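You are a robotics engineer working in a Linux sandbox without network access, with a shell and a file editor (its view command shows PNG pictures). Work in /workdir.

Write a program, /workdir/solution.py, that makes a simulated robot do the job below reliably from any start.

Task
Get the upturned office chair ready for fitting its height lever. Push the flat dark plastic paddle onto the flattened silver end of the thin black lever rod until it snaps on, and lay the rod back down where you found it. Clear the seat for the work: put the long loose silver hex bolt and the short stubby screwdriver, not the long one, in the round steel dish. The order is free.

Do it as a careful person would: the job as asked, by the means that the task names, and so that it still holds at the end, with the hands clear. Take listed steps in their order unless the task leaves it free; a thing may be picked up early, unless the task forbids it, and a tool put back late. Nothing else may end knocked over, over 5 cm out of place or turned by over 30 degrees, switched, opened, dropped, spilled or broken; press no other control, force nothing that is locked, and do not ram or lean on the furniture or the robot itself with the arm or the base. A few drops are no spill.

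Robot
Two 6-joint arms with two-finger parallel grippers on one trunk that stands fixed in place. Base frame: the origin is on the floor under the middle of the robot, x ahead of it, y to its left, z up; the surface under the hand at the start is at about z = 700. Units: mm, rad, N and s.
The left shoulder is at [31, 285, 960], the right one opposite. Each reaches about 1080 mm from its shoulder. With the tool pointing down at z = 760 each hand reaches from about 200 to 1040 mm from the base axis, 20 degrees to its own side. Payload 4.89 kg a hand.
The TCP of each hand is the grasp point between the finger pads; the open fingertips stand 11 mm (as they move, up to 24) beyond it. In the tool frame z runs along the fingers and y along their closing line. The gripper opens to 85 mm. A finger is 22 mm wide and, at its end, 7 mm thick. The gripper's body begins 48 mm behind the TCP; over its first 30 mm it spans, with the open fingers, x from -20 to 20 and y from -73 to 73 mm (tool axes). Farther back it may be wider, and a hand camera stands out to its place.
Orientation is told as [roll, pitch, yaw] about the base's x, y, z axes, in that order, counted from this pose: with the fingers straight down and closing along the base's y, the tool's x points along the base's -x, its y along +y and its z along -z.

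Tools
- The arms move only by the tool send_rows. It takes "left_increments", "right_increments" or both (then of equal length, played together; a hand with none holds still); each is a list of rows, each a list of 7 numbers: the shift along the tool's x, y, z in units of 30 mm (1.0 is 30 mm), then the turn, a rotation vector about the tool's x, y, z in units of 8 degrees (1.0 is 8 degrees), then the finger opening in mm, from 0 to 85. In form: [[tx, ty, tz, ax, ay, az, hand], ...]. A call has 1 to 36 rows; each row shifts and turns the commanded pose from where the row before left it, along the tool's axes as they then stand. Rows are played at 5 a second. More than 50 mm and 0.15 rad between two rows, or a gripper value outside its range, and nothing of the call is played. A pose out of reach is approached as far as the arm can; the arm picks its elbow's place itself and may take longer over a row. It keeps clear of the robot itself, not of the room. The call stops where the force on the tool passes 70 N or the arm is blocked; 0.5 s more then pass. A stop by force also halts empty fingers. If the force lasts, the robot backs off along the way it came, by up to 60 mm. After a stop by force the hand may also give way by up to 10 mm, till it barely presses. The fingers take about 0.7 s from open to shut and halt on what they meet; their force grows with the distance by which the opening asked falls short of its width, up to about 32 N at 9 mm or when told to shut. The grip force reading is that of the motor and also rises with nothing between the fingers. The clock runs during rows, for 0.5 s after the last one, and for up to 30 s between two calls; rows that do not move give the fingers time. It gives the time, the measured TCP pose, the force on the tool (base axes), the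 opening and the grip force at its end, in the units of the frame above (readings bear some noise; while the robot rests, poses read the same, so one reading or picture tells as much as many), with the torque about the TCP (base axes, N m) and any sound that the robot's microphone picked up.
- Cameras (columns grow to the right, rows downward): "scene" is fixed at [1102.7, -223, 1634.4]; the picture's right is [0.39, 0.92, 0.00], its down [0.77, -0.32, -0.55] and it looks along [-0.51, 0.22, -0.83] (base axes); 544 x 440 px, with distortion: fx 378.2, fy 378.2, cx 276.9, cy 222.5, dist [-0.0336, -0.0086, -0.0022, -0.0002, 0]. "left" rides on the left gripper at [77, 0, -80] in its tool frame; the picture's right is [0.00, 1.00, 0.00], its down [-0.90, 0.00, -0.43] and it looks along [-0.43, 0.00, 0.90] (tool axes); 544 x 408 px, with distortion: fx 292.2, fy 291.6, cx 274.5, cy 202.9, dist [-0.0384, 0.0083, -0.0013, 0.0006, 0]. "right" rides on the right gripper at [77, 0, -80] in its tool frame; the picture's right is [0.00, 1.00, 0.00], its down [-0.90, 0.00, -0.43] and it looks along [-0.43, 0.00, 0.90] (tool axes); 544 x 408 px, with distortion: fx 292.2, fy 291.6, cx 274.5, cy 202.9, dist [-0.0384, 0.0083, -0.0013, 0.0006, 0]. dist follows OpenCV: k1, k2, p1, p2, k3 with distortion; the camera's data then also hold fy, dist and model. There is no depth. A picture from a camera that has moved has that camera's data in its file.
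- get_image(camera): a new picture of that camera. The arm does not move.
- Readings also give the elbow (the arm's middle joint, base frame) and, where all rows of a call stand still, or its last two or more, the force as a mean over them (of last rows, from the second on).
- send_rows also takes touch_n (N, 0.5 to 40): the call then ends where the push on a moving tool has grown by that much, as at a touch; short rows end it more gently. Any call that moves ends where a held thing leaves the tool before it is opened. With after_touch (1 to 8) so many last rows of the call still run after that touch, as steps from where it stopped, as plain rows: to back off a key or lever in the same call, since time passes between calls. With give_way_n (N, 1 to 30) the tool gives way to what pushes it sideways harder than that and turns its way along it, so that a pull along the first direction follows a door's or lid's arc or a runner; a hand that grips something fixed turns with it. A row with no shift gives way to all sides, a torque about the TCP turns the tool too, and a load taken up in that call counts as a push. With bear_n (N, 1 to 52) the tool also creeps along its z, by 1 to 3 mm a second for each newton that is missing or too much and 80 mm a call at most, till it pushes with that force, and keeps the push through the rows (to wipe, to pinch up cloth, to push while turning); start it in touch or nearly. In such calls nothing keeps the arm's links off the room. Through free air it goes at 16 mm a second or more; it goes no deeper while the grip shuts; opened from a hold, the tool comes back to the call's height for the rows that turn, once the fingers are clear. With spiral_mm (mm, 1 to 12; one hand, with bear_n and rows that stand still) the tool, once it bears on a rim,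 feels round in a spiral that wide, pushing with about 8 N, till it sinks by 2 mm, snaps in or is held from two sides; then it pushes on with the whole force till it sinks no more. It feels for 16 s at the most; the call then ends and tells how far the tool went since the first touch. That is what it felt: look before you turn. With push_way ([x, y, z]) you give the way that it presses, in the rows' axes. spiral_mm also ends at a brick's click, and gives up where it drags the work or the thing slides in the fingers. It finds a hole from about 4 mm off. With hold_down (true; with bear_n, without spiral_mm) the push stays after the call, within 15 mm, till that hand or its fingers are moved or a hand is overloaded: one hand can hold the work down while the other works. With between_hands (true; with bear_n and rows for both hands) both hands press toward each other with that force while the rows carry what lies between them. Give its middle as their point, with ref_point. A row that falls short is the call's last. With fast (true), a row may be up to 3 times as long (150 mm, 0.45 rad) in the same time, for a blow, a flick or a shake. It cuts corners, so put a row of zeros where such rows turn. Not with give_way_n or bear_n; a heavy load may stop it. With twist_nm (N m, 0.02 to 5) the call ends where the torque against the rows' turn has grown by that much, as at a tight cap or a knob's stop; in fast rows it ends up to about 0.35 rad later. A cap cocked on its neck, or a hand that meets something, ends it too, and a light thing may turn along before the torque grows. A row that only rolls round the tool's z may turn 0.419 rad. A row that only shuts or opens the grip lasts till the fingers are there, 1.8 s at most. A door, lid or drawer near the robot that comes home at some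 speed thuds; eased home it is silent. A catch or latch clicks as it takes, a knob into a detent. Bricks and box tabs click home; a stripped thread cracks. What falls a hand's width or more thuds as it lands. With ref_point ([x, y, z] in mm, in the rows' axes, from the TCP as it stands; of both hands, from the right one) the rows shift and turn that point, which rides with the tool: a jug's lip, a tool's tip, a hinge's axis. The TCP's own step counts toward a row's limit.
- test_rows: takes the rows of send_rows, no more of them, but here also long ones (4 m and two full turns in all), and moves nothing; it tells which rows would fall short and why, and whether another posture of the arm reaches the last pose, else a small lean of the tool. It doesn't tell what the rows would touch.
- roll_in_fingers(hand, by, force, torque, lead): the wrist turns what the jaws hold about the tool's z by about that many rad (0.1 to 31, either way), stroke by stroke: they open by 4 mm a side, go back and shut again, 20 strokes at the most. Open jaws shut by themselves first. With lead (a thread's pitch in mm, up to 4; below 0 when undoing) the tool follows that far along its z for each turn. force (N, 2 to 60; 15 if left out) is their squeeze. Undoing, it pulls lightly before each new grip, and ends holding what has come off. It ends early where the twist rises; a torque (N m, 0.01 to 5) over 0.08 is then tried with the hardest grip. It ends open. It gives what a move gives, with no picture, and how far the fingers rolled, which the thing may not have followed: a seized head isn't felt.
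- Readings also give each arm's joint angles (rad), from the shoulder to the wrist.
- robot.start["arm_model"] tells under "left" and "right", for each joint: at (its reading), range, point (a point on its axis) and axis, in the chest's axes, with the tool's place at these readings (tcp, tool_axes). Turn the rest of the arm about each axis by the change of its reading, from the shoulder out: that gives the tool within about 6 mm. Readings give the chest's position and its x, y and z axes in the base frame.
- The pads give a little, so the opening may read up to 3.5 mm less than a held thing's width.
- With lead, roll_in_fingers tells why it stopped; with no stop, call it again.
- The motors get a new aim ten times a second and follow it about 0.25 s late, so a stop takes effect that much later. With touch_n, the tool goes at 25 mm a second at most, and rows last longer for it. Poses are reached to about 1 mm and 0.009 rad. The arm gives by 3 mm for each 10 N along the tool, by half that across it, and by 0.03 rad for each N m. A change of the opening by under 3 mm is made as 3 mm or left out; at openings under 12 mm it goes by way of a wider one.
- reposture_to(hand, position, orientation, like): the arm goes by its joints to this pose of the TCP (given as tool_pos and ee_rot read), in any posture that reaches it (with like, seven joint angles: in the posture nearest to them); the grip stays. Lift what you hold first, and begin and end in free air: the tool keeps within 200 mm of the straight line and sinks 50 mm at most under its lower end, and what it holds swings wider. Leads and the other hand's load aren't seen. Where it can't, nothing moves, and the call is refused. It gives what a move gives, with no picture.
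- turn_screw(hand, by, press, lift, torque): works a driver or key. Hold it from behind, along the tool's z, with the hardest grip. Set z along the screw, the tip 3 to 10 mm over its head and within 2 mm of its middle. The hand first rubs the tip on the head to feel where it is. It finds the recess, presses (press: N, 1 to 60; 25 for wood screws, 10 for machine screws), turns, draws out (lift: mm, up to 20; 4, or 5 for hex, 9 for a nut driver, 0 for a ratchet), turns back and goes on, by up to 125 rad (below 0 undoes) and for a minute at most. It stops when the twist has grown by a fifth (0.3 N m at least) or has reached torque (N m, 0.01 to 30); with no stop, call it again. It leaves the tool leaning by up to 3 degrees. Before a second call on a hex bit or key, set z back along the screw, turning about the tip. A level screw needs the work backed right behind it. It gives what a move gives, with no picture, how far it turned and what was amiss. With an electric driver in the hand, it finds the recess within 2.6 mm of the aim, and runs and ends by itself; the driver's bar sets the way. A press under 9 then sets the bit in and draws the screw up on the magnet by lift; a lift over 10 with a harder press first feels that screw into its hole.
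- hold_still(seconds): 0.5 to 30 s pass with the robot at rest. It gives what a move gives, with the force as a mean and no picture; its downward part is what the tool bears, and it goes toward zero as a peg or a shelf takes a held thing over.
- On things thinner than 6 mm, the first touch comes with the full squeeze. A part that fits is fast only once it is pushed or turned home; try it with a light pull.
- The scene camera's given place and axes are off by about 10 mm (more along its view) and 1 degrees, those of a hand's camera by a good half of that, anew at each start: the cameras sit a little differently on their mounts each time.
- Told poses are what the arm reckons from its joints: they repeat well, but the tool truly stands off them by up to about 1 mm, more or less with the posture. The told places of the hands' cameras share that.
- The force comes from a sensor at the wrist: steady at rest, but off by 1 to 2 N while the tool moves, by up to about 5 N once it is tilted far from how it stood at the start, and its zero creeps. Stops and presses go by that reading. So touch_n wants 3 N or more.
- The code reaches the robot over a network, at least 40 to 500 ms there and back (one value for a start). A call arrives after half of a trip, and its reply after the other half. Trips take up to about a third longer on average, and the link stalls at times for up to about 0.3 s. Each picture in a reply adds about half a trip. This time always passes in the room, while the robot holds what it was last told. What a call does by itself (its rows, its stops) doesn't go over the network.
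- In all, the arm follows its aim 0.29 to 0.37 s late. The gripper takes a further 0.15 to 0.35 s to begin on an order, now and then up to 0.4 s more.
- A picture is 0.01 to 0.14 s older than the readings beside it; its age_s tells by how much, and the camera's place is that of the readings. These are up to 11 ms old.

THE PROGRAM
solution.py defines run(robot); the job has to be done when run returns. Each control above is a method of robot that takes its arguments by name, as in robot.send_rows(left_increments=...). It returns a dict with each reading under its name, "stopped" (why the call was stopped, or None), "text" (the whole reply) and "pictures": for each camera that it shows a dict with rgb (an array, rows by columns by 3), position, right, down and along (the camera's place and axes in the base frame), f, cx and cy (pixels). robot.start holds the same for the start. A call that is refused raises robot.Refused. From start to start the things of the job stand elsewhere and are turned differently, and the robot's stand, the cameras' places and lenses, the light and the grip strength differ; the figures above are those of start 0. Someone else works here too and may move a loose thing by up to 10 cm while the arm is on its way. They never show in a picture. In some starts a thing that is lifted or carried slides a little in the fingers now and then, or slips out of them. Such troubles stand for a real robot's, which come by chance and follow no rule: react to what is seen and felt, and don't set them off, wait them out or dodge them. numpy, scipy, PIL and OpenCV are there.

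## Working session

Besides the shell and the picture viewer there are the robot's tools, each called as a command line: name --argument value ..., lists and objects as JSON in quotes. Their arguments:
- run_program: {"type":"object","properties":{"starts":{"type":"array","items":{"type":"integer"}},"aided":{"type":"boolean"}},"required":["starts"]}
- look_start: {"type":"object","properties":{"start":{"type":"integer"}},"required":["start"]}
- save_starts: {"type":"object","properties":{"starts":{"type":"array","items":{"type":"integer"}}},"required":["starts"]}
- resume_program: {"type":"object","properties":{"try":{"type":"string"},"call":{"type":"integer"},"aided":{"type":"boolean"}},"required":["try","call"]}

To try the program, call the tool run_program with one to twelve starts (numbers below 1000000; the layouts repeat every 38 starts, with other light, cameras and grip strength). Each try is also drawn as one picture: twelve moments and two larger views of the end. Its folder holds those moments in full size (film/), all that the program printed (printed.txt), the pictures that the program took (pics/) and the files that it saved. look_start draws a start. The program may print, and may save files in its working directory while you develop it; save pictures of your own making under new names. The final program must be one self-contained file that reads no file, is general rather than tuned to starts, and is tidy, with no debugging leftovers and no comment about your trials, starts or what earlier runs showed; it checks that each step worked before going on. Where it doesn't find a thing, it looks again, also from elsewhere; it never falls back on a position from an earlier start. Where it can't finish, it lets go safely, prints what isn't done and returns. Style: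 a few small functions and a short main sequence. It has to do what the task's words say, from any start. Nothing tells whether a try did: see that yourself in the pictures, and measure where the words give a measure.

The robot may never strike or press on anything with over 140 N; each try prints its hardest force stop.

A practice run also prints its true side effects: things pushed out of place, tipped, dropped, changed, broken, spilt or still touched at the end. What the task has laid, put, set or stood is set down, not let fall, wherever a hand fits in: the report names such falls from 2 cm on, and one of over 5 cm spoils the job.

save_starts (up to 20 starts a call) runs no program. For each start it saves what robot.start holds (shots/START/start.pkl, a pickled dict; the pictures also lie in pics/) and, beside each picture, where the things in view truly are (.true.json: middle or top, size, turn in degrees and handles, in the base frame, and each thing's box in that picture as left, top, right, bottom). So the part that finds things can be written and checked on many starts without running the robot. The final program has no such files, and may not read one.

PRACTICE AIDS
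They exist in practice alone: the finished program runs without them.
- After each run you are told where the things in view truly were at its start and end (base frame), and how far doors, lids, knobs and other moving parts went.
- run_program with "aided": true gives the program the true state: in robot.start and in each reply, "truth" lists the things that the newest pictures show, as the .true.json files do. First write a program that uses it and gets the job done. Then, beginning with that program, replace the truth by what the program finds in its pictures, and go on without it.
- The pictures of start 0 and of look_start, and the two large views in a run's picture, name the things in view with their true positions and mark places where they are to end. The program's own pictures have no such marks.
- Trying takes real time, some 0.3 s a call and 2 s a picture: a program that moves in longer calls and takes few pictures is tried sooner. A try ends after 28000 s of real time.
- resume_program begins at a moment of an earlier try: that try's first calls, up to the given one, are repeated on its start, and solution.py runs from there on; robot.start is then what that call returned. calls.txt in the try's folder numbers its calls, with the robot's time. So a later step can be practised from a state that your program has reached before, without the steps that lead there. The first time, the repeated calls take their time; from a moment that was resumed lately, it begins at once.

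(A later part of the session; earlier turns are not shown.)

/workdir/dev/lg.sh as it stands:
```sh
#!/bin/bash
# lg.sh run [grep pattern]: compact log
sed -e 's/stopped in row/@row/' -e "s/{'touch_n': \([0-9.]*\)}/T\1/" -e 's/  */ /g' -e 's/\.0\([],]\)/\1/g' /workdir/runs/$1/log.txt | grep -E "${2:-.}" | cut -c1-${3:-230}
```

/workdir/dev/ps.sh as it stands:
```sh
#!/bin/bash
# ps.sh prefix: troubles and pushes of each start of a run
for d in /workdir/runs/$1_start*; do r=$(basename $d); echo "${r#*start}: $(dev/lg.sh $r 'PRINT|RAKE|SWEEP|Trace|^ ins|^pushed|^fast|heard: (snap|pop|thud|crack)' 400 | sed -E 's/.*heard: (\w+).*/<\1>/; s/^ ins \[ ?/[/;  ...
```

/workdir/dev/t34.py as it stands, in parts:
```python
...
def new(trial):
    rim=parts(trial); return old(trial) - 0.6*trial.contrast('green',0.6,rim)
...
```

run_program --starts '[194,195,196,197,198,199,200,201,202,203,204,205]'

```text
start 194: the program ran to its end; ended at 521 s after 222 calls; force stops 0; side effects: none; picture: runs/051_start194/film.png
truly, at the start (base frame, mm): height lever rod middle [536.0, -74.0, 708.0], turned -90.0 degrees; hex bolt middle [946.0, 194.0, 779.0], turned 105.0 degrees; steel parts dish middle [527.0, 179.0, 721.0], turned 2.0 degrees; stubby screwdriver middle [964.0, 61.0, 786.0], turned -165.0 degrees; castor middle [843.0, 240.0, 1229.0], turned -90.0 degrees; third castor wheel middle [843.0, 237.0, 1245.0], turned to -0.0 degrees (shut 0.0, open 360.0); lever paddle middle [591.0, -250.0, 707.0], turned -90.0 degrees
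truly, at the end (base frame, mm): height lever rod middle [536.0, -74.0, 708.0], turned -90.0 degrees; hex bolt middle [544.0, 170.0, 723.0], turned 89.0 degrees; steel parts dish middle [527.0, 179.0, 721.0], turned 2.0 degrees; stubby screwdriver middle [512.0, 177.0, 730.0], turned -75.0 degrees
truly, parts that move: third castor wheel turns from 0 (shut) to 360 (open) degrees: -0 at the start, -0 to -0 on the way, -0 at the end; tool drawer slides from 0 (shut) to 330 (open) mm: 0 at the start, 0 to 0 on the way, 0 at the end; worn castor wheel turns from 0 (shut) to 360 (open) degrees: -0 at the start, -0 to -0 on the way, 0 at the end; tilt tension knob turns from 0 (shut) to 2160 (open) degrees: 720 at the start, 720 to 720 on the way, 720 at the end; gas lift socket turns from 0 (shut) to 12 (open) degrees: -0 at the start, -0 to -0 on the way, -0 at the end; lever keeper screw turns from 0 (shut) to 1080 (open) degrees: 0 at the start, 0 to 0 on the way, 0 at the end; keeper tab washer turns from 0 (shut) to 180 (open) degrees: -0 at the start, -0 to -0 on the way, -0 at the end; gas lift column slides from 0 (shut) to 100 (open) mm: 69.2 at the start, 69.2 to 69.4 on the way, 69.4 at the end

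start 195: the program ran to its end; ended at 389 s after 144 calls; force stops 0; side effects: none; picture: runs/051_start195/film.png
truly, at the start (base frame, mm): height lever rod middle [486.0, -24.0, 708.0], turned -90.0 degrees; hex bolt middle [937.0, 251.0, 779.0], turned -28.0 degrees; steel parts dish middle [547.0, 376.0, 721.0], turned -56.0 degrees; stubby screwdriver middle [1046.0, 31.0, 786.0], turned -102.0 degrees; castor middle [793.0, 290.0, 1229.0], turned -90.0 degrees; third castor wheel middle [793.0, 287.0, 1245.0], turned to -0.0 degrees (shut 0.0, open 360.0); lever paddle middle [541.0, -200.0, 707.0], turned -90.0 degrees; worn castor middle [891.0, -24.0, 1229.0], turned -90.0 degrees; worn castor wheel middle [891.0, -27.0, 1245.0], turned to -0.0 degrees (shut 0.0, open 360.0); sponge middle [695.0, -310.0, 716.0]
truly, at the end (base frame, mm): height lever rod middle [487.0, -24.0, 708.0], turned -90.0 degrees; hex bolt middle [555.0, 361.0, 723.0], turned 28.0 degrees; steel parts dish middle [547.0, 376.0, 721.0], turned -56.0 degrees; stubby screwdriver middle [535.0, 384.0, 730.0], turned -130.0 degrees; castor middle [793.0, 290.0, 1229.0], turned -90.0 degrees
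truly, parts that move: third castor wheel turns from 0 (shut) to 360 (open) degrees: -0 at the start, -0 to -0 on the way, -0 at the end; worn castor wheel turns from 0 (shut) to 360 (open) degrees: -0 at the start, -0 to -0 on the way, -0 at the end; tool drawer slides from 0 (shut) to 330 (open) mm: 0 at the start, 0 to 0 on the way, 0 at the end; tilt tension knob turns from 0 (shut) to 2160 (open) degrees: 720 at the start, 720 to 720 on the way, 720 at the end; gas lift socket turns from 0 (shut) to 12 (open) degrees: -0 at the start, -0 to -0 on the way, -0 at the end; gas lift column slides from 0 (shut) to 100 (open) mm: 69.2 at the start, 69.2 to 69.4 on the way, 69.4 at the end; keeper tab washer turns from 0 (shut) to 180 (open) degrees: -0 at the start, -0 to -0 on the way, -0 at the end; lever keeper screw turns from 0 (shut) to 1080 (open) degrees: 0 at the start, 0 to 0 on the way, 0 at the end

start 196: the program ran to its end; ended at 341 s after 159 calls; force stops 0; side effects: none; picture: runs/051_start196/film.png
truly, at the start (base frame, mm): height lever rod middle [336.0, -174.0, 708.0], turned -90.0 degrees; hex bolt middle [752.0, 168.0, 779.0], turned 38.0 degrees; steel parts dish middle [361.0, 96.0, 721.0], turned 143.0 degrees; stubby screwdriver middle [961.0, -73.0, 786.0], turned 28.0 degrees; castor middle [642.0, 140.0, 1229.0], turned -90.0 degrees; third castor wheel middle [642.0, 137.0, 1245.0], turned to -0.0 degrees (shut 0.0, open 360.0); worn castor middle [741.0, -174.0, 1229.0], turned -90.0 degrees; worn castor wheel middle [741.0, -177.0, 1245.0], turned to -0.0 degrees (shut 0.0, open 360.0); sponge middle [545.0, -460.0, 716.0]; gas lift column middle [908.0, 65.0, 1090.0], slid to 69.2 (shut 0.0,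 open 100.0); five-star base middle [908.0, 65.0, 1168.0], turned to -0.0 degrees (shut 0.0, open 360.0); near left plate screw middle [807.0, 146.0, 767.0], turned -75.0 degrees; tilt tension knob middle [885.0, 147.0, 864.0], turned to 720.0 degrees (shut 0.0, open 2160.0); lever paddle middle [391.0, -350.0, 707.0], turned -90.0 degrees; gas lift socket middle [900.0, 93.0, 849.0], turned to -0.0 degrees (shut 0.0, open 12.0); cross-head screwdriver middle [803.0, -344.0, 711.0], turned -22.0 degrees
truly, at the end (base frame, mm): height lever rod middle [336.0, -175.0, 708.0], turned -90.0 degrees; hex bolt middle [382.0, 101.0, 723.0], turned 75.0 degrees; steel parts dish middle [361.0, 96.0, 721.0], turned 143.0 degrees; stubby screwdriver middle [343.0, 102.0, 730.0], turned -74.0 degrees; castor middle [642.0, 140.0, 1229.0], turned -90.0 degrees; third castor wheel middle [642.0, 137.0, 1245.0], turned to 0.0 degrees (shut 0.0, open 360.0)
truly, parts that move: third castor wheel turns from 0 (shut) to 360 (open) degrees: -0 at the start, -0 to -0 on the way, 0 at the end; worn castor wheel turns from 0 (shut) to 360 (open) degrees: -0 at the start, -0 to -0 on the way, 0 at the end; gas lift column slides from 0 (shut) to 100 (open) mm: 69.2 at the start, 69.2 to 69.4 on the way, 69.4 at the end; five-star base turns from 0 (shut) to 360 (open) degrees: -0 at the start, -0 to -0 on the way, -0 at the end; tilt tension knob turns from 0 (shut) to 2160 (open) degrees: 720 at the start, 720 to 720 on the way, 720 at the end; gas lift socket turns from 0 (shut) to 12 (open) degrees: -0 at the start, -0 to -0 on the way, -0 at the end; tool drawer slides from 0 (shut) to 330 (open) mm: 0 at the start, 0 to 0 on the way, 0 at the end; lever keeper screw turns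 from 0 (shut) to 1080 (open) degrees: 0 at the start, 0 to 0 on the way, 0 at the end

start 197: the program ran to its end; ended at 343 s after 165 calls; force stops 0; side effects: none; picture: runs/051_start197/film.png
truly, at the start (base frame, mm): height lever rod middle [536.0, -24.0, 708.0], turned -90.0 degrees; hex bolt middle [936.0, 385.0, 779.0], turned 109.0 degrees; steel parts dish middle [677.0, 182.0, 721.0], turned 117.0 degrees; stubby screwdriver middle [979.0, 107.0, 786.0], turned 120.0 degrees; castor middle [843.0, 290.0, 1229.0], turned -90.0 degrees; third castor wheel middle [843.0, 287.0, 1245.0], turned to -0.0 degrees (shut 0.0, open 360.0); sponge middle [745.0, -310.0, 716.0]; lever paddle middle [591.0, -200.0, 707.0], turned -90.0 degrees; worn castor middle [941.0, -24.0, 1229.0], turned -90.0 degrees; cross-head screwdriver middle [1003.0, -194.0, 711.0], turned -22.0 degrees; worn castor wheel middle [941.0, -27.0, 1245.0], turned to -0.0 degrees (shut 0.0, open 360.0)
truly, at the end (base frame, mm): height lever rod middle [537.0, -26.0, 708.0], turned -90.0 degrees; hex bolt middle [683.0, 196.0, 723.0], turned -2.0 degrees; steel parts dish middle [677.0, 182.0, 721.0], turned 117.0 degrees; stubby screwdriver middle [675.0, 172.0, 730.0], turned 90.0 degrees
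truly, parts that move: third castor wheel turns from 0 (shut) to 360 (open) degrees: -0 at the start, -0 to -0 on the way, -0 at the end; worn castor wheel turns from 0 (shut) to 360 (open) degrees: -0 at the start, -0 to -0 on the way, -0 at the end; tool drawer slides from 0 (shut) to 330 (open) mm: 0 at the start, 0 to 0 on the way, 0 at the end; gas lift socket turns from 0 (shut) to 12 (open) degrees: -0 at the start, -0 to -0 on the way, -0 at the end; lever keeper screw turns from 0 (shut) to 1080 (open) degrees: 0 at the start, 0 to 0 on the way, 0 at the end; gas lift column slides from 0 (shut) to 100 (open) mm: 69.2 at the start, 69.2 to 69.4 on the way, 69.4 at the end; five-star base turns from 0 (shut) to 360 (open) degrees: -0 at the start, -0 to -0 on the way, -0 at the end; tilt tension knob turns from 0 (shut) to 2160 (open) degrees: 720 at the start, 720 to 720 on the way, 720 at the end

start 198: the program ran to its end; ended at 286 s after 134 calls; force stops 0; side effects: none; picture: runs/051_start198/film.png
truly, at the start (base frame, mm): height lever rod middle [536.0, -74.0, 708.0], turned -90.0 degrees; hex bolt middle [984.0, 293.0, 779.0], turned -75.0 degrees; steel parts dish middle [643.0, 36.0, 721.0], turned 175.0 degrees; stubby screwdriver middle [1011.0, 150.0, 786.0], turned -51.0 degrees; lever paddle middle [591.0, -250.0, 707.0], turned -90.0 degrees; castor middle [843.0, 240.0, 1229.0], turned -90.0 degrees; third castor wheel middle [843.0, 237.0, 1245.0], turned to -0.0 degrees (shut 0.0, open 360.0); sponge middle [745.0, -360.0, 716.0]
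truly, at the end (base frame, mm): height lever rod middle [538.0, -75.0, 708.0], turned -90.0 degrees; hex bolt middle [661.0, 46.0, 723.0], turned -91.0 degrees; steel parts dish middle [643.0, 36.0, 721.0], turned 175.0 degrees; stubby screwdriver middle [623.0, 37.0, 730.0], turned -64.0 degrees
truly, parts that move: third castor wheel turns from 0 (shut) to 360 (open) degrees: -0 at the start, -0 to -0 on the way, -0 at the end; tool drawer slides from 0 (shut) to 330 (open) mm: 0 at the start, 0 to 0 on the way, 0 at the end; worn castor wheel turns from 0 (shut) to 360 (open) degrees: -0 at the start, -0 to -0 on the way, -0 at the end; tilt tension knob turns from 0 (shut) to 2160 (open) degrees: 720 at the start, 720 to 720 on the way, 720 at the end; gas lift socket turns from 0 (shut) to 12 (open) degrees: -0 at the start, -0 to -0 on the way, -0 at the end; gas lift column slides from 0 (shut) to 100 (open) mm: 69.2 at the start, 69.2 to 69.4 on the way, 69.4 at the end; lever keeper screw turns from 0 (shut) to 1080 (open) degrees: 0 at the start, 0 to 0 on the way, 0 at the end; keeper tab washer turns from 0 (shut) to 180 (open) degrees: -0 at the start, -0 to -0 on the way, -0 at the end

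start 199: the program ran to its end; ended at 404 s after 173 calls; force stops 0; side effects: screw dish was pushed out of place; picture: runs/051_start199/film.png
truly, at the start (base frame, mm): height lever rod middle [397.0, -7.0, 708.0], turned -135.0 degrees; hex bolt middle [868.0, -54.0, 779.0], turned -148.0 degrees; steel parts dish middle [792.0, 215.0, 721.0], turned -153.0 degrees; stubby screwdriver middle [968.0, -424.0, 786.0], turned -23.0 degrees; worn castor middle [684.0, -293.0, 1229.0], turned -135.0 degrees; worn castor wheel middle [682.0, -296.0, 1245.0], turned to -0.0 degrees (shut 0.0, open 360.0); castor middle [836.0, -1.0, 1229.0], turned -135.0 degrees; third castor wheel middle [834.0, -4.0, 1245.0], turned to -0.0 degrees (shut 0.0, open 360.0); cross-head screwdriver middle [608.0, -457.0, 711.0], turned -67.0 degrees; sponge middle [343.0, -357.0, 716.0]; near right plate screw middle [858.0, -288.0, 767.0], turned -119.0 degrees
truly, at the end (base frame, mm): height lever rod middle [398.0, -9.0, 708.0], turned -135.0 degrees; hex bolt middle [832.0, 142.0, 719.0], turned -163.0 degrees; steel parts dish middle [822.0, 171.0, 721.0], turned -154.0 degrees; stubby screwdriver middle [813.0, 187.0, 730.0], turned 19.0 degrees; worn castor wheel middle [682.0, -296.0, 1245.0], turned to 0.0 degrees (shut 0.0, open 360.0); worn castor middle [684.0, -293.0, 1229.0], turned -135.0 degrees; spray bottle trigger middle [90.0, -608.0, 925.0], turned to -0.0 degrees (shut 0.0, open 20.0)
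truly, parts that move: worn castor wheel turns from 0 (shut) to 360 (open) degrees: -0 at the start, -0 to -0 on the way, 0 at the end; third castor wheel turns from 0 (shut) to 360 (open) degrees: -0 at the start, -0 to -0 on the way, -0 at the end; tool drawer slides from 0 (shut) to 330 (open) mm: 0 at the start, 0 to 0 on the way, 0 at the end; spare castor wheel turns from 0 (shut) to 360 (open) degrees: -0 at the start, -0 to -0 on the way, -0 at the end; gas lift socket turns from 0 (shut) to 12 (open) degrees: -0 at the start, -0 to -0 on the way, -0 at the end; gas lift column slides from 0 (shut) to 100 (open) mm: 69.2 at the start, 69.2 to 69.4 on the way, 69.4 at the end; tilt tension knob turns from 0 (shut) to 2160 (open) degrees: 720 at the start, 720 to 720 on the way, 720 at the end; five-star base turns from 0 (shut) to 360 (open) degrees: -0 at the start, -0 to -0 on the way, -0 at the end

start 200: the program ran to its end; ended at 1870 s after 934 calls; force stops 0; side effects: height lever was pushed out of place; picture: runs/051_start200/film.png
truly, at the start (base frame, mm): height lever rod middle [536.0, -24.0, 708.0], turned -90.0 degrees; hex bolt middle [981.0, 363.0, 779.0], turned -155.0 degrees; steel parts dish middle [677.0, 375.0, 721.0], turned -43.0 degrees; stubby screwdriver middle [990.0, 44.0, 786.0], turned -66.0 degrees; lever paddle middle [591.0, -200.0, 707.0], turned -90.0 degrees; sponge middle [745.0, -310.0, 716.0]; castor middle [843.0, 290.0, 1229.0], turned -90.0 degrees; third castor wheel middle [843.0, 287.0, 1245.0], turned to -0.0 degrees (shut 0.0, open 360.0); worn castor middle [941.0, -24.0, 1229.0], turned -90.0 degrees; worn castor wheel middle [941.0, -27.0, 1245.0], turned to -0.0 degrees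 (shut 0.0, open 360.0)
truly, at the end (base frame, mm): height lever rod middle [704.0, -85.0, 709.0], turned -90.0 degrees; hex bolt middle [697.0, 383.0, 723.0], turned 135.0 degrees; steel parts dish middle [677.0, 375.0, 721.0], turned -43.0 degrees; stubby screwdriver middle [663.0, 361.0, 730.0], turned 106.0 degrees
truly, parts that move: third castor wheel turns from 0 (shut) to 360 (open) degrees: -0 at the start, -0 to -0 on the way, -0 at the end; worn castor wheel turns from 0 (shut) to 360 (open) degrees: -0 at the start, -0 to -0 on the way, -0 at the end; tool drawer slides from 0 (shut) to 330 (open) mm: 0 at the start, 0 to 0 on the way, 0 at the end; tilt tension knob turns from 0 (shut) to 2160 (open) degrees: 720 at the start, 720 to 720 on the way, 720 at the end; gas lift socket turns from 0 (shut) to 12 (open) degrees: -0 at the start, -0 to -0 on the way, -0 at the end; gas lift column slides from 0 (shut) to 100 (open) mm: 69.2 at the start, 69.2 to 69.4 on the way, 69.4 at the end; lever keeper screw turns from 0 (shut) to 1080 (open) degrees: 0 at the start, 0 to 0 on the way, 0 at the end; keeper tab washer turns from 0 (shut) to 180 (open) degrees: -0 at the start, -0 to -0 on the way, -0 at the end

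start 201: the program ran to its end; ended at 367 s after 140 calls; force stops 0; side effects: none; picture: runs/051_start201/film.png
truly, at the start (base frame, mm): height lever rod middle [536.0, -24.0, 708.0], turned -90.0 degrees; hex bolt middle [929.0, 245.0, 779.0], turned -85.0 degrees; steel parts dish middle [630.0, 369.0, 721.0], turned 55.0 degrees; stubby screwdriver middle [1012.0, 163.0, 786.0], turned 144.0 degrees; lever paddle middle [591.0, -200.0, 707.0], turned -90.0 degrees; castor middle [843.0, 290.0, 1229.0], turned -90.0 degrees; third castor wheel middle [843.0, 287.0, 1245.0], turned to -0.0 degrees (shut 0.0, open 360.0); sponge middle [745.0, -310.0, 716.0]
truly, at the end (base frame, mm): height lever rod middle [537.0, -24.0, 708.0], turned -90.0 degrees; hex bolt middle [627.0, 346.0, 723.0], turned -46.0 degrees; steel parts dish middle [630.0, 369.0, 721.0], turned 55.0 degrees; stubby screwdriver middle [639.0, 382.0, 730.0], turned 135.0 degrees
truly, parts that move: third castor wheel turns from 0 (shut) to 360 (open) degrees: -0 at the start, -0 to -0 on the way, -0 at the end; tool drawer slides from 0 (shut) to 330 (open) mm: 0 at the start, 0 to 0 on the way, 0 at the end; worn castor wheel turns from 0 (shut) to 360 (open) degrees: -0 at the start, -0 to -0 on the way, -0 at the end; tilt tension knob turns from 0 (shut) to 2160 (open) degrees: 720 at the start, 720 to 720 on the way, 720 at the end; gas lift socket turns from 0 (shut) to 12 (open) degrees: -0 at the start, -0 to -0 on the way, -0 at the end; lever keeper screw turns from 0 (shut) to 1080 (open) degrees: 0 at the start, 0 to 0 on the way, 0 at the end; keeper tab washer turns from 0 (shut) to 180 (open) degrees: -0 at the start, -0 to -0 on the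 way, -0 at the end; gas lift column slides from 0 (shut) to 100 (open) mm: 69.2 at the start, 69.2 to 69.4 on the way, 69.4 at the end

start 202: the program ran to its end; ended at 275 s after 141 calls; force stops 0; side effects: none; picture: runs/051_start202/film.png
truly, at the start (base frame, mm): height lever rod middle [536.0, -74.0, 708.0], turned -90.0 degrees; hex bolt middle [964.0, 285.0, 779.0], turned -10.0 degrees; steel parts dish middle [544.0, 238.0, 721.0], turned 173.0 degrees; stubby screwdriver middle [942.0, 61.0, 786.0], turned -161.0 degrees; castor middle [843.0, 240.0, 1229.0], turned -90.0 degrees; third castor wheel middle [843.0, 237.0, 1245.0], turned to -0.0 degrees (shut 0.0, open 360.0); lever paddle middle [591.0, -250.0, 707.0], turned -90.0 degrees; sponge middle [745.0, -360.0, 716.0]; worn castor wheel middle [941.0, -77.0, 1245.0], turned to -0.0 degrees (shut 0.0, open 360.0); cross-head screwdriver middle [1003.0, -244.0, 711.0], turned -22.0 degrees
truly, at the end (base frame, mm): height lever rod middle [537.0, -75.0, 708.0], turned -90.0 degrees; hex bolt middle [562.0, 242.0, 723.0], turned 73.0 degrees; steel parts dish middle [544.0, 238.0, 721.0], turned 173.0 degrees; stubby screwdriver middle [527.0, 235.0, 730.0], turned -75.0 degrees
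truly, parts that move: third castor wheel turns from 0 (shut) to 360 (open) degrees: -0 at the start, -0 to -0 on the way, -0 at the end; worn castor wheel turns from 0 (shut) to 360 (open) degrees: -0 at the start, -0 to -0 on the way, -0 at the end; tool drawer slides from 0 (shut) to 330 (open) mm: 0 at the start, 0 to 0 on the way, 0 at the end; parts drawer slides from 0 (shut) to 330 (open) mm: 0 at the start, 0 to 0 on the way, 0 at the end; tilt tension knob turns from 0 (shut) to 2160 (open) degrees: 720 at the start, 720 to 720 on the way, 720 at the end; gas lift socket turns from 0 (shut) to 12 (open) degrees: -0 at the start, -0 to -0 on the way, -0 at the end; lever keeper screw turns from 0 (shut) to 1080 (open) degrees: 0 at the start, 0 to 0 on the way, 0 at the end; keeper tab washer turns from 0 (shut) to 180 (open) degrees: -0 at the start, -0 to -0 on the way, -0 at the end

start 203: the program ran to its end; ended at 457 s after 188 calls; force stops 0; side effects: bolt was dropped, not set down; hex bolt was let fall 6 cm into its place; picture: runs/051_start203/film.png
truly, at the start (base frame, mm): height lever rod middle [586.0, -24.0, 708.0], turned -90.0 degrees; hex bolt middle [1015.0, 429.0, 779.0], turned 13.0 degrees; steel parts dish middle [664.0, 419.0, 721.0], turned 66.0 degrees; stubby screwdriver middle [1045.0, 229.0, 786.0], turned -64.0 degrees; castor middle [893.0, 290.0, 1229.0], turned -90.0 degrees; third castor wheel middle [893.0, 287.0, 1245.0], turned to -0.0 degrees (shut 0.0, open 360.0); lever paddle middle [641.0, -200.0, 707.0], turned -90.0 degrees
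truly, at the end (base frame, mm): height lever rod middle [586.0, -25.0, 708.0], turned -90.0 degrees; steel parts dish middle [664.0, 419.0, 721.0], turned 66.0 degrees; stubby screwdriver middle [661.0, 407.0, 730.0], turned 0.0 degrees
truly, parts that move: third castor wheel turns from 0 (shut) to 360 (open) degrees: -0 at the start, -0 to -0 on the way, -0 at the end; tool drawer slides from 0 (shut) to 330 (open) mm: 0 at the start, 0 to 0 on the way, 0 at the end; worn castor wheel turns from 0 (shut) to 360 (open) degrees: -0 at the start, -0 to -0 on the way, 0 at the end; tilt tension knob turns from 0 (shut) to 2160 (open) degrees: 720 at the start, 720 to 720 on the way, 720 at the end; gas lift socket turns from 0 (shut) to 12 (open) degrees: -0 at the start, -0 to -0 on the way, -0 at the end; lever keeper screw turns from 0 (shut) to 1080 (open) degrees: 0 at the start, 0 to 0 on the way, 0 at the end; gas lift column slides from 0 (shut) to 100 (open) mm: 69.2 at the start, 69.2 to 69.4 on the way, 69.4 at the end; keeper tab washer turns from 0 (shut) to 180 (open) degrees: -0 at the start, -0 to -0 on the way, -0 at the end

start 204: the program ran to its end; ended at 283 s after 139 calls; force stops 0; side effects: none; picture: runs/051_start204/film.png
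truly, at the start (base frame, mm): height lever rod middle [586.0, -24.0, 708.0], turned -90.0 degrees; hex bolt middle [1018.0, 221.0, 779.0], turned 164.0 degrees; steel parts dish middle [713.0, 107.0, 721.0], turned -116.0 degrees; stubby screwdriver middle [1007.0, 96.0, 786.0], turned -63.0 degrees; lever paddle middle [641.0, -200.0, 707.0], turned -90.0 degrees; castor middle [893.0, 290.0, 1229.0], turned -90.0 degrees; third castor wheel middle [893.0, 287.0, 1245.0], turned to -0.0 degrees (shut 0.0, open 360.0); tool drawer middle [667.0, 164.0, 591.0], slid to 0.0 (shut 0.0, open 330.0); sponge middle [795.0, -310.0, 716.0]
truly, at the end (base frame, mm): height lever rod middle [587.0, -24.0, 708.0], turned -90.0 degrees; hex bolt middle [732.0, 118.0, 723.0], turned 90.0 degrees; steel parts dish middle [713.0, 107.0, 721.0], turned -116.0 degrees; stubby screwdriver middle [693.0, 109.0, 730.0], turned -63.0 degrees
truly, parts that move: third castor wheel turns from 0 (shut) to 360 (open) degrees: -0 at the start, -0 to -0 on the way, -0 at the end; tool drawer slides from 0 (shut) to 330 (open) mm: 0 at the start, 0 to 0 on the way, 0 at the end; worn castor wheel turns from 0 (shut) to 360 (open) degrees: -0 at the start, -0 to -0 on the way, 0 at the end; tilt tension knob turns from 0 (shut) to 2160 (open) degrees: 720 at the start, 720 to 720 on the way, 720 at the end; gas lift socket turns from 0 (shut) to 12 (open) degrees: -0 at the start, -0 to -0 on the way, -0 at the end; lever keeper screw turns from 0 (shut) to 1080 (open) degrees: 0 at the start, 0 to 0 on the way, 0 at the end; keeper tab washer turns from 0 (shut) to 180 (open) degrees: -0 at the start, -0 to -0 on the way, -0 at the end; five-star base turns from 0 (shut) to 360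 (open) degrees: -0 at the start, -0 to -0 on the way, -0 at the end

start 205: the program ran to its end; ended at 317 s after 145 calls; force stops 0; side effects: none; picture: runs/051_start205/film.png
truly, at the start (base frame, mm): height lever rod middle [536.0, -124.0, 708.0], turned -90.0 degrees; hex bolt middle [1021.0, 113.0, 779.0], turned -112.0 degrees; steel parts dish middle [643.0, 246.0, 721.0], turned -97.0 degrees; stubby screwdriver middle [993.0, 0.0, 786.0], turned -110.0 degrees; castor middle [843.0, 190.0, 1229.0], turned -90.0 degrees; third castor wheel middle [843.0, 187.0, 1245.0], turned to -0.0 degrees (shut 0.0, open 360.0); lever paddle middle [591.0, -300.0, 707.0], turned -90.0 degrees; sponge middle [745.0, -410.0, 716.0]; worn castor middle [941.0, -124.0, 1229.0], turned -90.0 degrees; worn castor wheel middle [941.0, -127.0, 1245.0], turned to -0.0 degrees (shut 0.0, open 360.0); near left plate screw middle [1007.0, 196.0, 767.0], turned -75.0 degrees; tilt tension knob middle [1085.0, 197.0, 864.0], turned to 720.0 degrees (shut 0.0, open 2160.0)
truly, at the end (base frame, mm): height lever rod middle [537.0, -127.0, 708.0], turned -90.0 degrees; hex bolt middle [664.0, 241.0, 723.0], turned -136.0 degrees; steel parts dish middle [643.0, 246.0, 721.0], turned -97.0 degrees; stubby screwdriver middle [643.0, 256.0, 730.0], turned -89.0 degrees
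truly, parts that move: third castor wheel turns from 0 (shut) to 360 (open) degrees: -0 at the start, -0 to -0 on the way, -0 at the end; worn castor wheel turns from 0 (shut) to 360 (open) degrees: -0 at the start, -0 to -0 on the way, 0 at the end; tilt tension knob turns from 0 (shut) to 2160 (open) degrees: 720 at the start, 720 to 720 on the way, 720 at the end; tool drawer slides from 0 (shut) to 330 (open) mm: 0 at the start, 0 to 0 on the way, 0 at the end; parts drawer slides from 0 (shut) to 330 (open) mm: 0 at the start, 0 to 0 on the way, 0 at the end; gas lift socket turns from 0 (shut) to 12 (open) degrees: -0 at the start, -0 to -0 on the way, -0 at the end; gas lift column slides from 0 (shut) to 100 (open) mm: 69.2 at the start, 69.2 to 69.4 on the way, 69.4 at the end; lever keeper screw turns from 0 (shut) to 1080 (open) degrees: 0 at the start, 0 to 0 on the way, 0 at the end
```

```bash
cd /workdir && dev/ps.sh 051 | sed -E 's/(\[[^]]*\] )\1+/\1/g'
```

```text
194: the bolt does not sit between the fingers. [-25.6 -0.8 1.5] [0.9 0.3 -0.5] [78.5 -0.4 -4.7] pF fF [54.5 -0.5 -3.8] the paddle did not go on. [-24.1 -0.1 0.2] [14.9 0. -0.3] [40. 1.4 2.4] <snap> pT fT Done. 
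195: [-24.7 1. 0.9] [0.5 -0.4 -0.5] [41.2 0.4 4.1] <snap> pT fT Done. 
196: the bolt does not sit between the fingers. [-26.8 -2.1 0.6] [40.6 -0. 0.5] <snap> pT fT Done. 
197: the bolt has moved. [-25.5 -0.5 -0.9] [39.9 0.1 0.6] <snap> pT fT Done. 
198: [-24.6 -0.5 -0. ] [42.3 0.1 0.4] <snap> pT fT Done. 
199: the bolt has slipped out of the fingers. [-24.4 1.3 -1.1] [15.3 -0.1 0. ] [40.6 -0.9 0.5] <snap> pT fT Done. 
200: [-25.3 0.2 -1.6] [39.6 -0.3 -1.2] pF fF the paddle did not go on. [41.7 1. 0.6] [41.9 -0.1 0.5] <snap> pT fT the right hand did not arrive: None. [43.4 -0.4 0.9] [43.1 -0.5 0.8] [43.5 -0.6 0.7] [43.3 -0.4 1.1] [43.2 -1.1 1.6] pF fT the right hand did not arrive: None. [41.5 -0.4 0.2] [41.4 -0.5 0.3] [41.6 -0.7 0.7] [41.3 -0.8 0.8] [41.6 -0.7 0.6] pF fT the right hand did not arrive: None. [42.7 -0.5 -0.9] [42.7 -0.4 -0.6] [42.6 -0.6 -0.6] [42.3 -0.7 -0. ] [42.8 -0.6 0. ] pF fT the right hand did not arrive: None. [42.3 -0.1 -0.3] [42.2 -0.7 -0.1] [42. -0.6 -0.3] [42.1 -0.8 -0. ] [42.3 -1. -0.1] pF fT the right hand did not arrive: None. [42.6 -1. 0.5] [42.5 -0.4 0.6] [42.2 -0.8 0.7] [42.1 -0.8 1.1] [42.2 -0.5 1. ] pF fT the right hand did not arrive: None. [42.5 -0.6 0.7] [42.5 -0.3 0.7] [42.4 -0.3 1. ] [42.6 -1. 1.1] [42.6 -0.7 1.3] pF fT the right hand did not arrive: None. [41.8 -0.9 -0.1] [41.7 -0.7 -0.1] [41.6 -0.6 -0.2] [42. -0.7 0.4] [41.9 -0.7 0.6] pF fT the right hand did not arrive: None. [41.4 -0.5 -1.4] [41.6 -0.4 -1.2] [41.3 -0.5 -0.6] [41.9 -0.7 -0.5] [41.4 -0.8 -0.1] pF fT the right hand did not arrive: None. [40.9 -0.8 1.3] [41.4 -0.8 1.4] [41.1 -0.7 1. ] [40.9 -0.7 1.5] [41. -0.8 1.6] pF fT the right hand did not arrive: None. [42.5 -0.7 1.3] [42.5 -0.4 1.3] [42.4 -0.7 1.5] [42.4 -1. 1.3] [42.6 -0.6 1.7] pF fT the right hand did not arrive: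 None. [42.1 -0.8 -1. ] [42.1 -0.4 -0.6] [42.2 -0.7 0.2] [42.1 -0.8 0.6] [42.1 -0.8 0.5] pF fT the right hand did not arrive: None. [41.9 -0.4 0.6] [42. -0.6 0.1] [42. -0.6 0.5] [41.8 -1. 0.6] [41.6 -0.9 0.9] pF fT the right hand did not arrive: None. [41.8 -0.6 0.3] [41.9 -0.6 -0.3] [41.7 -0.3 0.1] [41.8 -0.9 0.1] [42.1 -0.7 0.3] pF fT the right hand did not arrive: None. [42.5 -0.8 -0.5] [42.2 -0.6 -0.5] [42.5 -0.4 0. ] [42.6 -0.9 0.2] [42.2 -0.5 0.3] pF fT the right hand did not arrive: None. [42.1 -0.5 -1. ] [42. -0.3 -1. ] [42.2 -0.7 -0.8] [42. -0.6 -0.7] [42.1 -0.8 -0.6] pF fT the right hand did not arrive: None. [42.5 -0.6 -0. ] [42.5 -0.8 0.1] [42.5 -0.5 0.1] [42.4 -0.9 0.4] [42.3 -0.7 0.6] pF fT the right hand did not arrive: None. [42.5 -0.9 -0.8] [42.2 -0.9 -1.1] [42.7 -0.7 -0.8] [42.6 -0.7 -0.4] [42.5 -0.5 -0.2] pF fT the right hand did not arrive: None. [42.3 -0.9 0.5] [42.5 -0.5 0.8] [42. -0.8 1. ] [42.1 -0.4 0.8] [42. -0.4 1.1] pF fT the right hand did not arrive: None. Not done: the paddle on the rod, and the rod in its place 
201: [-24.5 -0.5 -0.9] [16.8 -0.1 -0.6] [42.1 -1. 0.9] <snap> pT fT Done. 
202: [-22.3 0.4 0.6] [42.4 -0.1 0.4] <snap> pT fT Done. 
203: the left hand lost it [-24. 0. -0.5] [40. -0.3 -0. ] <snap> pT fT the bolt lies out of reach. the bolt lies out of reach. the bolt lies out of reach. the bolt lies out of reach. Not done: the bolt in the dish 
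204: [-26. 0.2 0.5] [39.5 -0.1 -0. ] <snap> pT fT Done. 
205: [-24. 0.6 -0.2] [40.8 0.3 0.4] <snap> pT fT Done. 
```

```bash
cd /workdir && dev/lg.sh 051_start199 . 260 | sed -n '1,60p'
```

```text
 #26 sight bolt r280 (871.1,-54,770 y-150.0 s0.90) 
 #26 sight stubby r280 (838.4,-79.4,770 y40.4 s0.47) 
 #26 sight stubby r280 (906.2,38.4,770 y-166.4 s0.63) 
chair (967.6,-240.2,770 y-29.5 s0.22) mounts [ -1.6 -0.9 -13.2] [-3.1 8.7 -3.3]
 #28 sight dish r260 (296.2,-190,700 y0.0 s0.28) 
 #32 sight dish r260 (794.2,216.8,700 y0.0 s0.66) 
 #34 sight dish r130 (792.5,216,700 y0.0 s0.76) 
 #39 sight bolt r130 (869.3,-53.6,770 y-144.7 s0.84) 
#39 PICK bolt right tilt30 roll0 sk0 (1, 6.7, 10, 28, 0, 0.0) hv90 c21
 #41 still bolt True 
 #45 t112 right 3r [866.1 -58.8 798.8] F [ 0.6 -1.3 0.7] gap 9.7 28.5 
 #46 t114 right 4r [865.9 -58.7 818.5] F [-0.2 -0.3 -0.6] gap 9.7 28.8 
 #47 t118 right 15r [802.1 200.5 784.7] F [-0.1 -0.5 0.1] gap 9.7 29.2 
 #48 sight dish r120 (792,214.6,700 y0.0 s0.51) 
#48 SET [801.2 201.8 742.2]
 #49 t120 right 6r T6.0 [802.5 200.4 763.8] F [ 0.4 -0.1 1. ] gap 0.0 23.5 @row 5 (right hand): the held thing left the tool
PRINT Trouble: the bolt has slipped out of the fingers.
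#49 RECOVER
 #56 sight dish r130 (823.6,169.7,700 y0.0 s0.79) 
 #58 sight dish r130 (823.4,172.5,700 y0.0 s0.80) 
 #62 sight bolt r130 (836.8,129.8,714 y-172.3 s0.78) 
 #66 sight bolt r130 (836.5,127.1,714 y-167.8 s0.76) 
#66 PICK bolt left tilt10 roll-10 sk0 (1, 6.7, 10, 20, 0, 12.0) hv90 c91
 #68 still bolt True 
 #72 t167 left 3r [834.7 130.6 742.8] F [-0.2 0.5 2.3] gap 9.9 28.7 
 #73 t169 left 4r [834.4 130.6 762.3] F [ 0.5 0.3 -1. ] gap 9.9 28.9 
 #74 t170 left 2r [829.2 145.2 784.1] F [ 0. -0.1 -0.2] gap 9.9 28.9 
 #75 sight dish r120 (814.4,171.7,700 y0.0 s0.33) 
#75 SET [829.7 145.1 742.4]
 #76 t173 left 6r T6.0 [829.6 145.2 756.3] F [ 0.3 0.4 -0.5] gap 9.9 29.1 
 #77 t176 left 25r T4.0 [829.5 145.5 743.2] F [0.5 0. 1. ] gap 9.9 28.6 @row 12 (left hand): TOUCH
 #78 t177 left 1r [829.3 145.7 744. ] F [ 0.5 0.7 -0.1] gap 9.9 28.4 
 #85 sight bolt r130 (832.5,144.3,714 y-162.0 s0.88) 
 #87 sight dish r130 (824.1,169.2,700 y0.0 s0.80) 
 #90 sight stubby r260 (949.5,-147.2,770 y93.6 s0.44) 
 #92 sight stubby r260 (906.5,40.4,770 y-162.6 s0.63) 
 #95 sight stubby r260 (968,-423.4,770 y-25.5 s0.93) 
 #97 sight stubby r130 (966.9,-425.4,770 y-23.2 s0.97) 
#97 PICK stubby right tilt35 roll0 sk0 (-20, 15, 32, 52, 0, 0.0) hv90 c17
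 #99 still stubby True 
 #103 t237 right 3r [ 948.5 -417.4 797.3] F [0.2 0. 1.4] gap 31.5 28.9 
 #104 t239 right 4r [ 948.4 -417.5 817.5] F [ 0.4 0.2 -0.4] gap 31.5 28.5 
 #105 t248 right 35r [805.6 180.6 791.6] F [ 1. -1. -0.8] gap 31.5 29.5 
 #106 sight dish r120 (824.1,166.7,700 y0.0 s0.54) 
#106 SET [805.7 180.8 750.1]
 #107 t250 right 6r T6.0 [806.2 180.5 763.8] F [ 0. -0.7 0.1] gap 31.5 29.1 
 #108 t254 right 25r T4.0 [806.6 180.9 748. ] F [ 0.6 0.1 -0.1] gap 31.5 28.9 @row 15 (right hand): TOUCH
 #109 t255 right 1r [805.9 180.2 749.2] F [ 0.9 -0.3 -0.7] gap 31.5 28.9 
 #114 sight stubby r130 (812.6,184.9,714 y18.2 s1.11) 
 #116 sight rod r260 (398.8,-7.7,700 y-45.6 s0.86) 
 #118 sight rod r130 (396.9,-6.9,700 y-45.3 s0.90) 
 #120 sight paddle r260 (312.4,-170.6,700 y-43.8 s0.74) 
 #122 sight paddle r130 (311.6,-170.8,700 y-45.5 s0.73) 
plan right [ 70. -60. 45. 0.] depth None
#122 PICK rod right tilt0 roll0 sk0 (-20, 7.2, 8, 30, 0, 0.0) hv90 c6
 #125 still rod True 
 #129 t302 right 3r [381.9 7.6 727.1] F [ 0.9 -0.4 0. ] gap 8.1 28.4 
 #130 t304 right 4r [381.3 7.4 746.6] F [ 1.1 -0.2 -2.7] gap 8.1 28.8 
 #131 t307 right 11r [ 484.5 -182.2 765.1] F [ 0.4 0.4 -1.8] gap 8.1 28.9 
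#131 PICK paddle left tilt10 roll0 sk0 (-12, 7, 46, 66, 0, 0.0) hv90 c19
```

View /workdir/runs/051_start199/film.png

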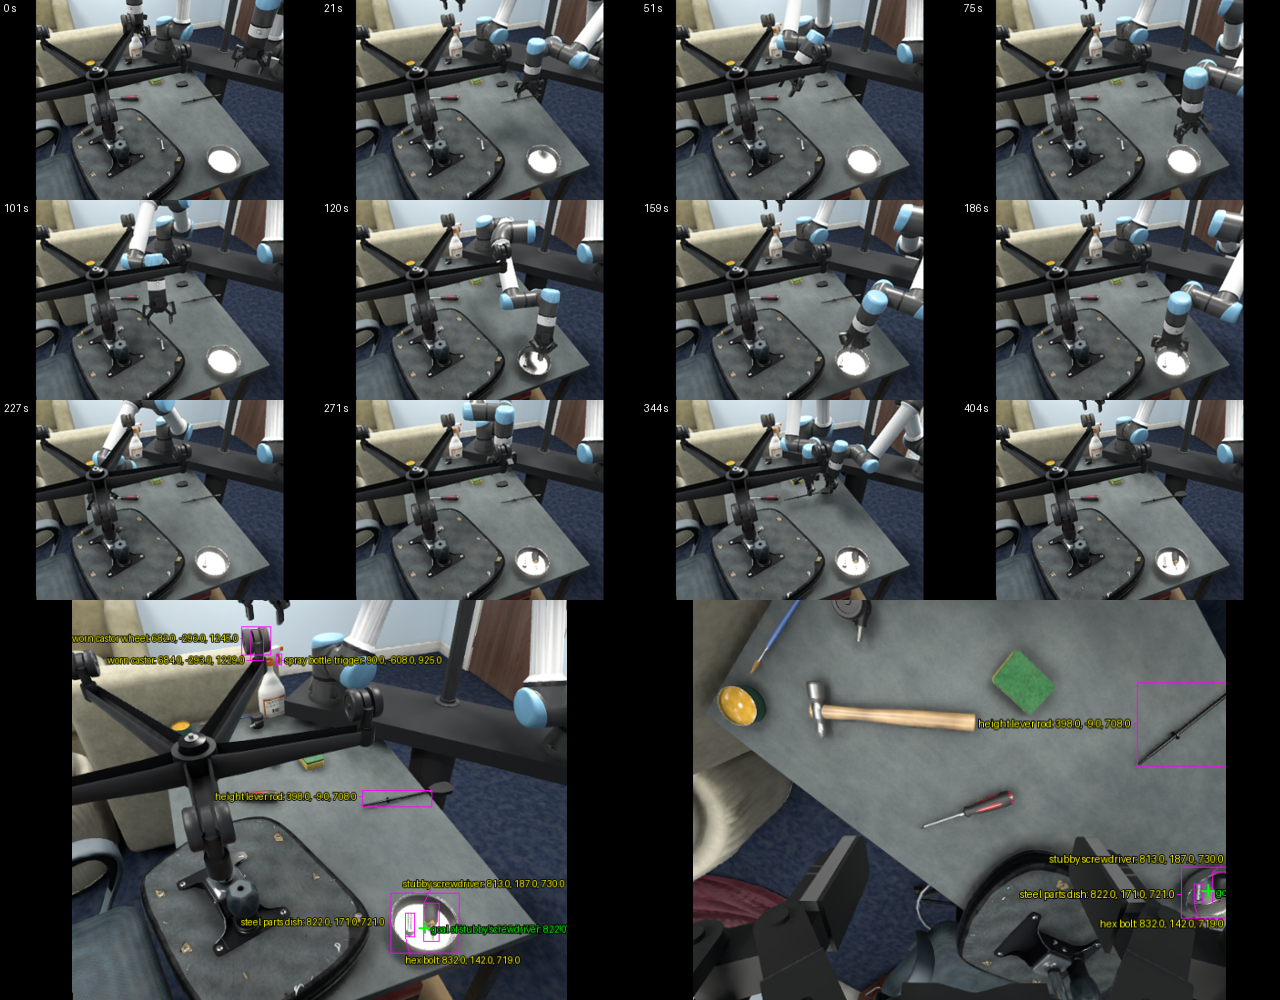

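```bash
cd /workdir && sed -n '44,60p' runs/051_start199/calls.txt | cut -c1-420; ls runs/051_start199/ runs/051_start199/pics | head -80; cat runs/051_start199/printed.txt
```

```text
44 109.9 s send_rows
45 112.0 s send_rows
46 113.7 s send_rows
47 117.9 s send_rows
48 118.1 s get_image
49 119.8 s send_rows
50 121.5 s hold_still
51 123.3 s send_rows
52 126.0 s send_rows
53 128.6 s send_rows
54 134.9 s send_rows
55 139.4 s send_rows
56 139.6 s get_image
57 141.3 s send_rows
58 141.5 s get_image
59 143.2 s send_rows
60 143.4 s get_image
runs/051_start199/:
calls.txt
film
film.png
hull.pkl
log.txt
pics
printed.txt
solution.py
views.pkl

runs/051_start199/pics:
000_left.json
000_left.png
000_right.json
000_right.png
000_scene.json
000_scene.png
003_left.json
003_left.png
005_right.json
005_right.png
009_left.json
009_left.png
011_left.json
011_left.png
014_left.json
014_left.png
016_left.json
016_left.png
020_right.json
020_right.png
023_right.json
023_right.png
025_right.json
025_right.png
028_right.json
028_right.png
031_right.json
031_right.png
033_right.json
033_right.png
036_right.json
036_right.png
041_left.json
041_left.png
044_left.json
044_left.png
046_left.json
046_left.png
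051_right.json
051_right.png
054_right.json
054_right.png
063_right.json
063_right.png
074_left.json
074_left.png
076_left.json
076_left.png
078_left.json
078_left.png
080_left.json
080_left.png
083_left.json
083_left.png
085_left.json
085_left.png
087_left.json
087_left.png
096_left.json
096_left.png
106_left.json
106_left.png
108_left.json
108_left.png
110_left.json
110_left.png
114_right.json
114_right.png
```

```bash
cd /workdir && ls runs/051_start199/film; python3 - <<'EOF'
from PIL import Image
import glob
fs=sorted(glob.glob('runs/051_start199/film/*'))
print(Image.open(fs[0]).size)
a=[Image.open(fs[i]).convert('RGB') for i in (4,5,6)]
b=[Image.open('runs/051_start199/pics/'+n).convert('RGB') for n in ('063_right.png','074_left.png','080_left.png')]
W=Image.new('RGB',(544*3,440+408))
for i,x in enumerate(a): W.paste(x.resize((544,440)),(544*i,0))
for i,x in enumerate(b): W.paste(x,(544*i,440))
W.save('/tmp/v.png')
EOF
```

```text
00_0s.png
01_21s.png
02_51s.png
03_75s.png
04_101s.png
05_120s.png
06_159s.png
07_186s.png
08_227s.png
09_271s.png
10_344s.png
11_404s.png
(640, 400)
```

View /tmp/v.png

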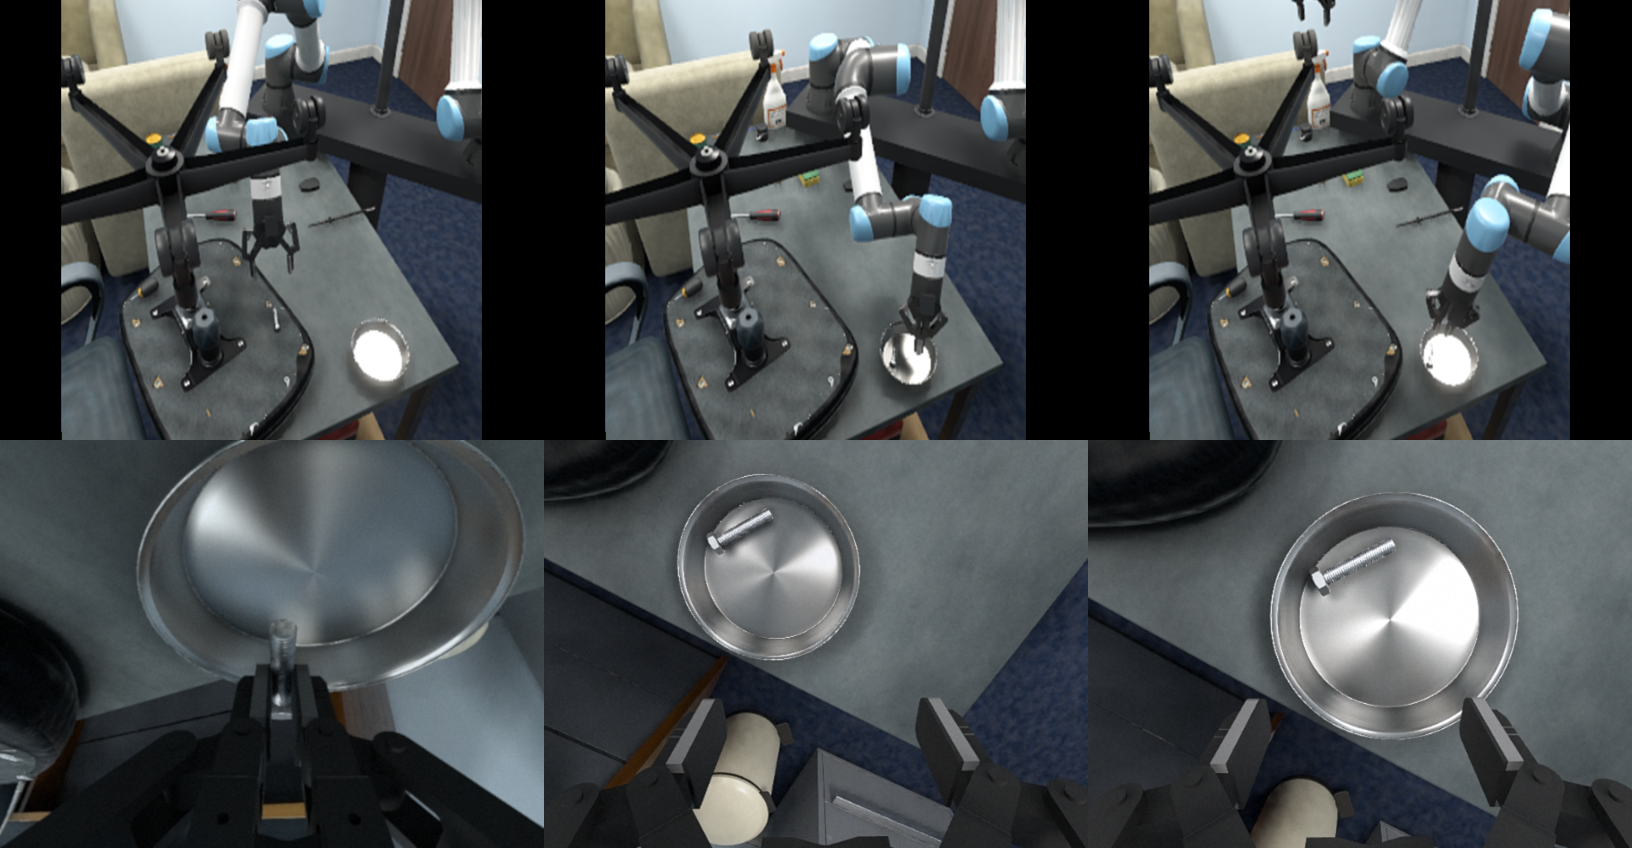

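```bash
cd /workdir && dev/lg.sh 051_start203 'PICK|PRINT|RECOVER|heard|SET|sight|left the|SWEEP|RAKE' 220 | head -60
```

```text
 #27 sight bolt r280 (1015.3,430.7,770 y12.8 s0.84) 
 #27 sight stubby r280 (1048.2,224.3,770 y-63.8 s0.80) 
 #30 sight dish r260 (331.8,-170.9,700 y0.0 s0.31) 
 #33 sight dish r260 (666.7,420.9,700 y0.0 s0.83) 
 #35 sight dish r130 (665.8,422.1,700 y0.0 s0.80) 
 #39 sight bolt r130 (1015.2,430.4,770 y13.8 s0.84) 
#39 PICK bolt left tilt30 roll0 sk0 (1, 6.7, 10, 28, 0, 0.0) hv90 c21
 #47 t110 left 19r [846. 431.9 807.6] F [-1. -0.2 0. ] gap 0.0 31.3 @row 10 (left hand): the held thing left the tool
PRINT Trouble: the left hand did not arrive: @row 10 (left hand): the held thing left the tool; the commanded pose is now the measured one.
#47 RECOVER
 #53 sight dish r130 (666.3,419.4,700 y0.0 s0.78) 
 #57 sight bolt r130 (972,464.8,700 y-155.9 s0.47) 
 #59 sight bolt r260 (973.5,465.6,700 y-157.2 s0.87) 
 #63 sight bolt r130 (968.3,462.7,700 y-157.0 s0.84) 
 #66 sight rod r260 (584.6,-25.5,700 y0.1 s0.89) 
 #68 sight rod r130 (584.8,-24.8,700 y-0.2 s0.93) 
 #70 sight paddle r260 (641.1,-200.6,700 y-1.0 s0.80) 
 #72 sight paddle r130 (640.1,-199.3,700 y-0.9 s0.75) 
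#72 PICK rod left tilt0 roll0 sk0 (-20, 7.2, 8, 30, 0, 0.0) hv90 c4
#81 PICK paddle right tilt30 roll0 sk0 (-12, 7, 46, 66, 0, 0.0) hv90 c20
 #92 t220 right 12r T17.5 [610.5 -84.1 765. ] F [-1.4 0. -0.5] gap 45.9 41.1 heard: snap @row 12 (right hand): TOUCH
#100 SET [564.8 -24.7 726. ]
 #108 sight lever r130 (585.6,-24.2,700 y0.1 s0.92) 
 #112 sight bolt r130 (968.9,462.9,700 y-156.8 s0.86) 
PRINT Trouble: the bolt lies out of reach.
#112 RECOVER
 #115 sight dish r130 (666.3,420.8,700 y0.0 s0.77) 
 #119 sight bolt r130 (968.8,462.6,700 y-157.1 s0.86) 
 #122 sight lever r130 (586.5,-26.3,700 y0.1 s0.93) 
 #127 sight bolt r130 (968.7,462.8,700 y-156.9 s0.85) 
PRINT Trouble: the bolt lies out of reach.
#127 RECOVER
 #130 sight dish r130 (664.5,422.9,700 y0.0 s0.75) 
 #132 sight stubby r130 (1043.9,230.5,770 y-62.1 s0.95) 
#132 PICK stubby left tilt35 roll0 sk0 (-20, 15, 32, 52, 0, 0.0) hv90 c23
 #141 sight dish r120 (663.7,419.1,700 y0.0 s0.61) 
#141 SET [649.9 406.9 750.1]
 #149 sight stubby r130 (659.9,408.2,714 y-0.2 s1.11) 
 #151 sight lever r130 (585.9,-24.5,700 y0.1 s0.91) 
 #153 sight dish r130 (662.8,418.9,700 y0.0 s0.80) 
 #157 sight bolt r130 (969.1,462.9,700 y-156.5 s0.86) 
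 #160 sight lever r130 (586.6,-26.7,700 y0.1 s0.92) 
 #165 sight bolt r130 (968.6,462.7,700 y-157.1 s0.85) 
PRINT Trouble: the bolt lies out of reach.
#165 RECOVER
 #168 sight dish r130 (666.7,421.9,700 y0.0 s0.79) 
 #172 sight bolt r130 (968.8,462.6,700 y-156.9 s0.86) 
 #175 sight lever r130 (586.5,-26.5,700 y0.1 s0.92) 
 #180 sight bolt r130 (968.6,462.8,700 y-156.9 s0.85) 
PRINT Trouble: the bolt lies out of reach.
#180 RECOVER
 #183 sight dish r130 (666.8,419.5,700 y0.0 s0.80) 
 #185 sight stubby r130 (659.6,408.1,714 y-0.1 s1.11) 
 #187 sight lever r130 (585.7,-24.2,700 y0.0 s0.92) 
PRINT Not done: the bolt in the dish
```

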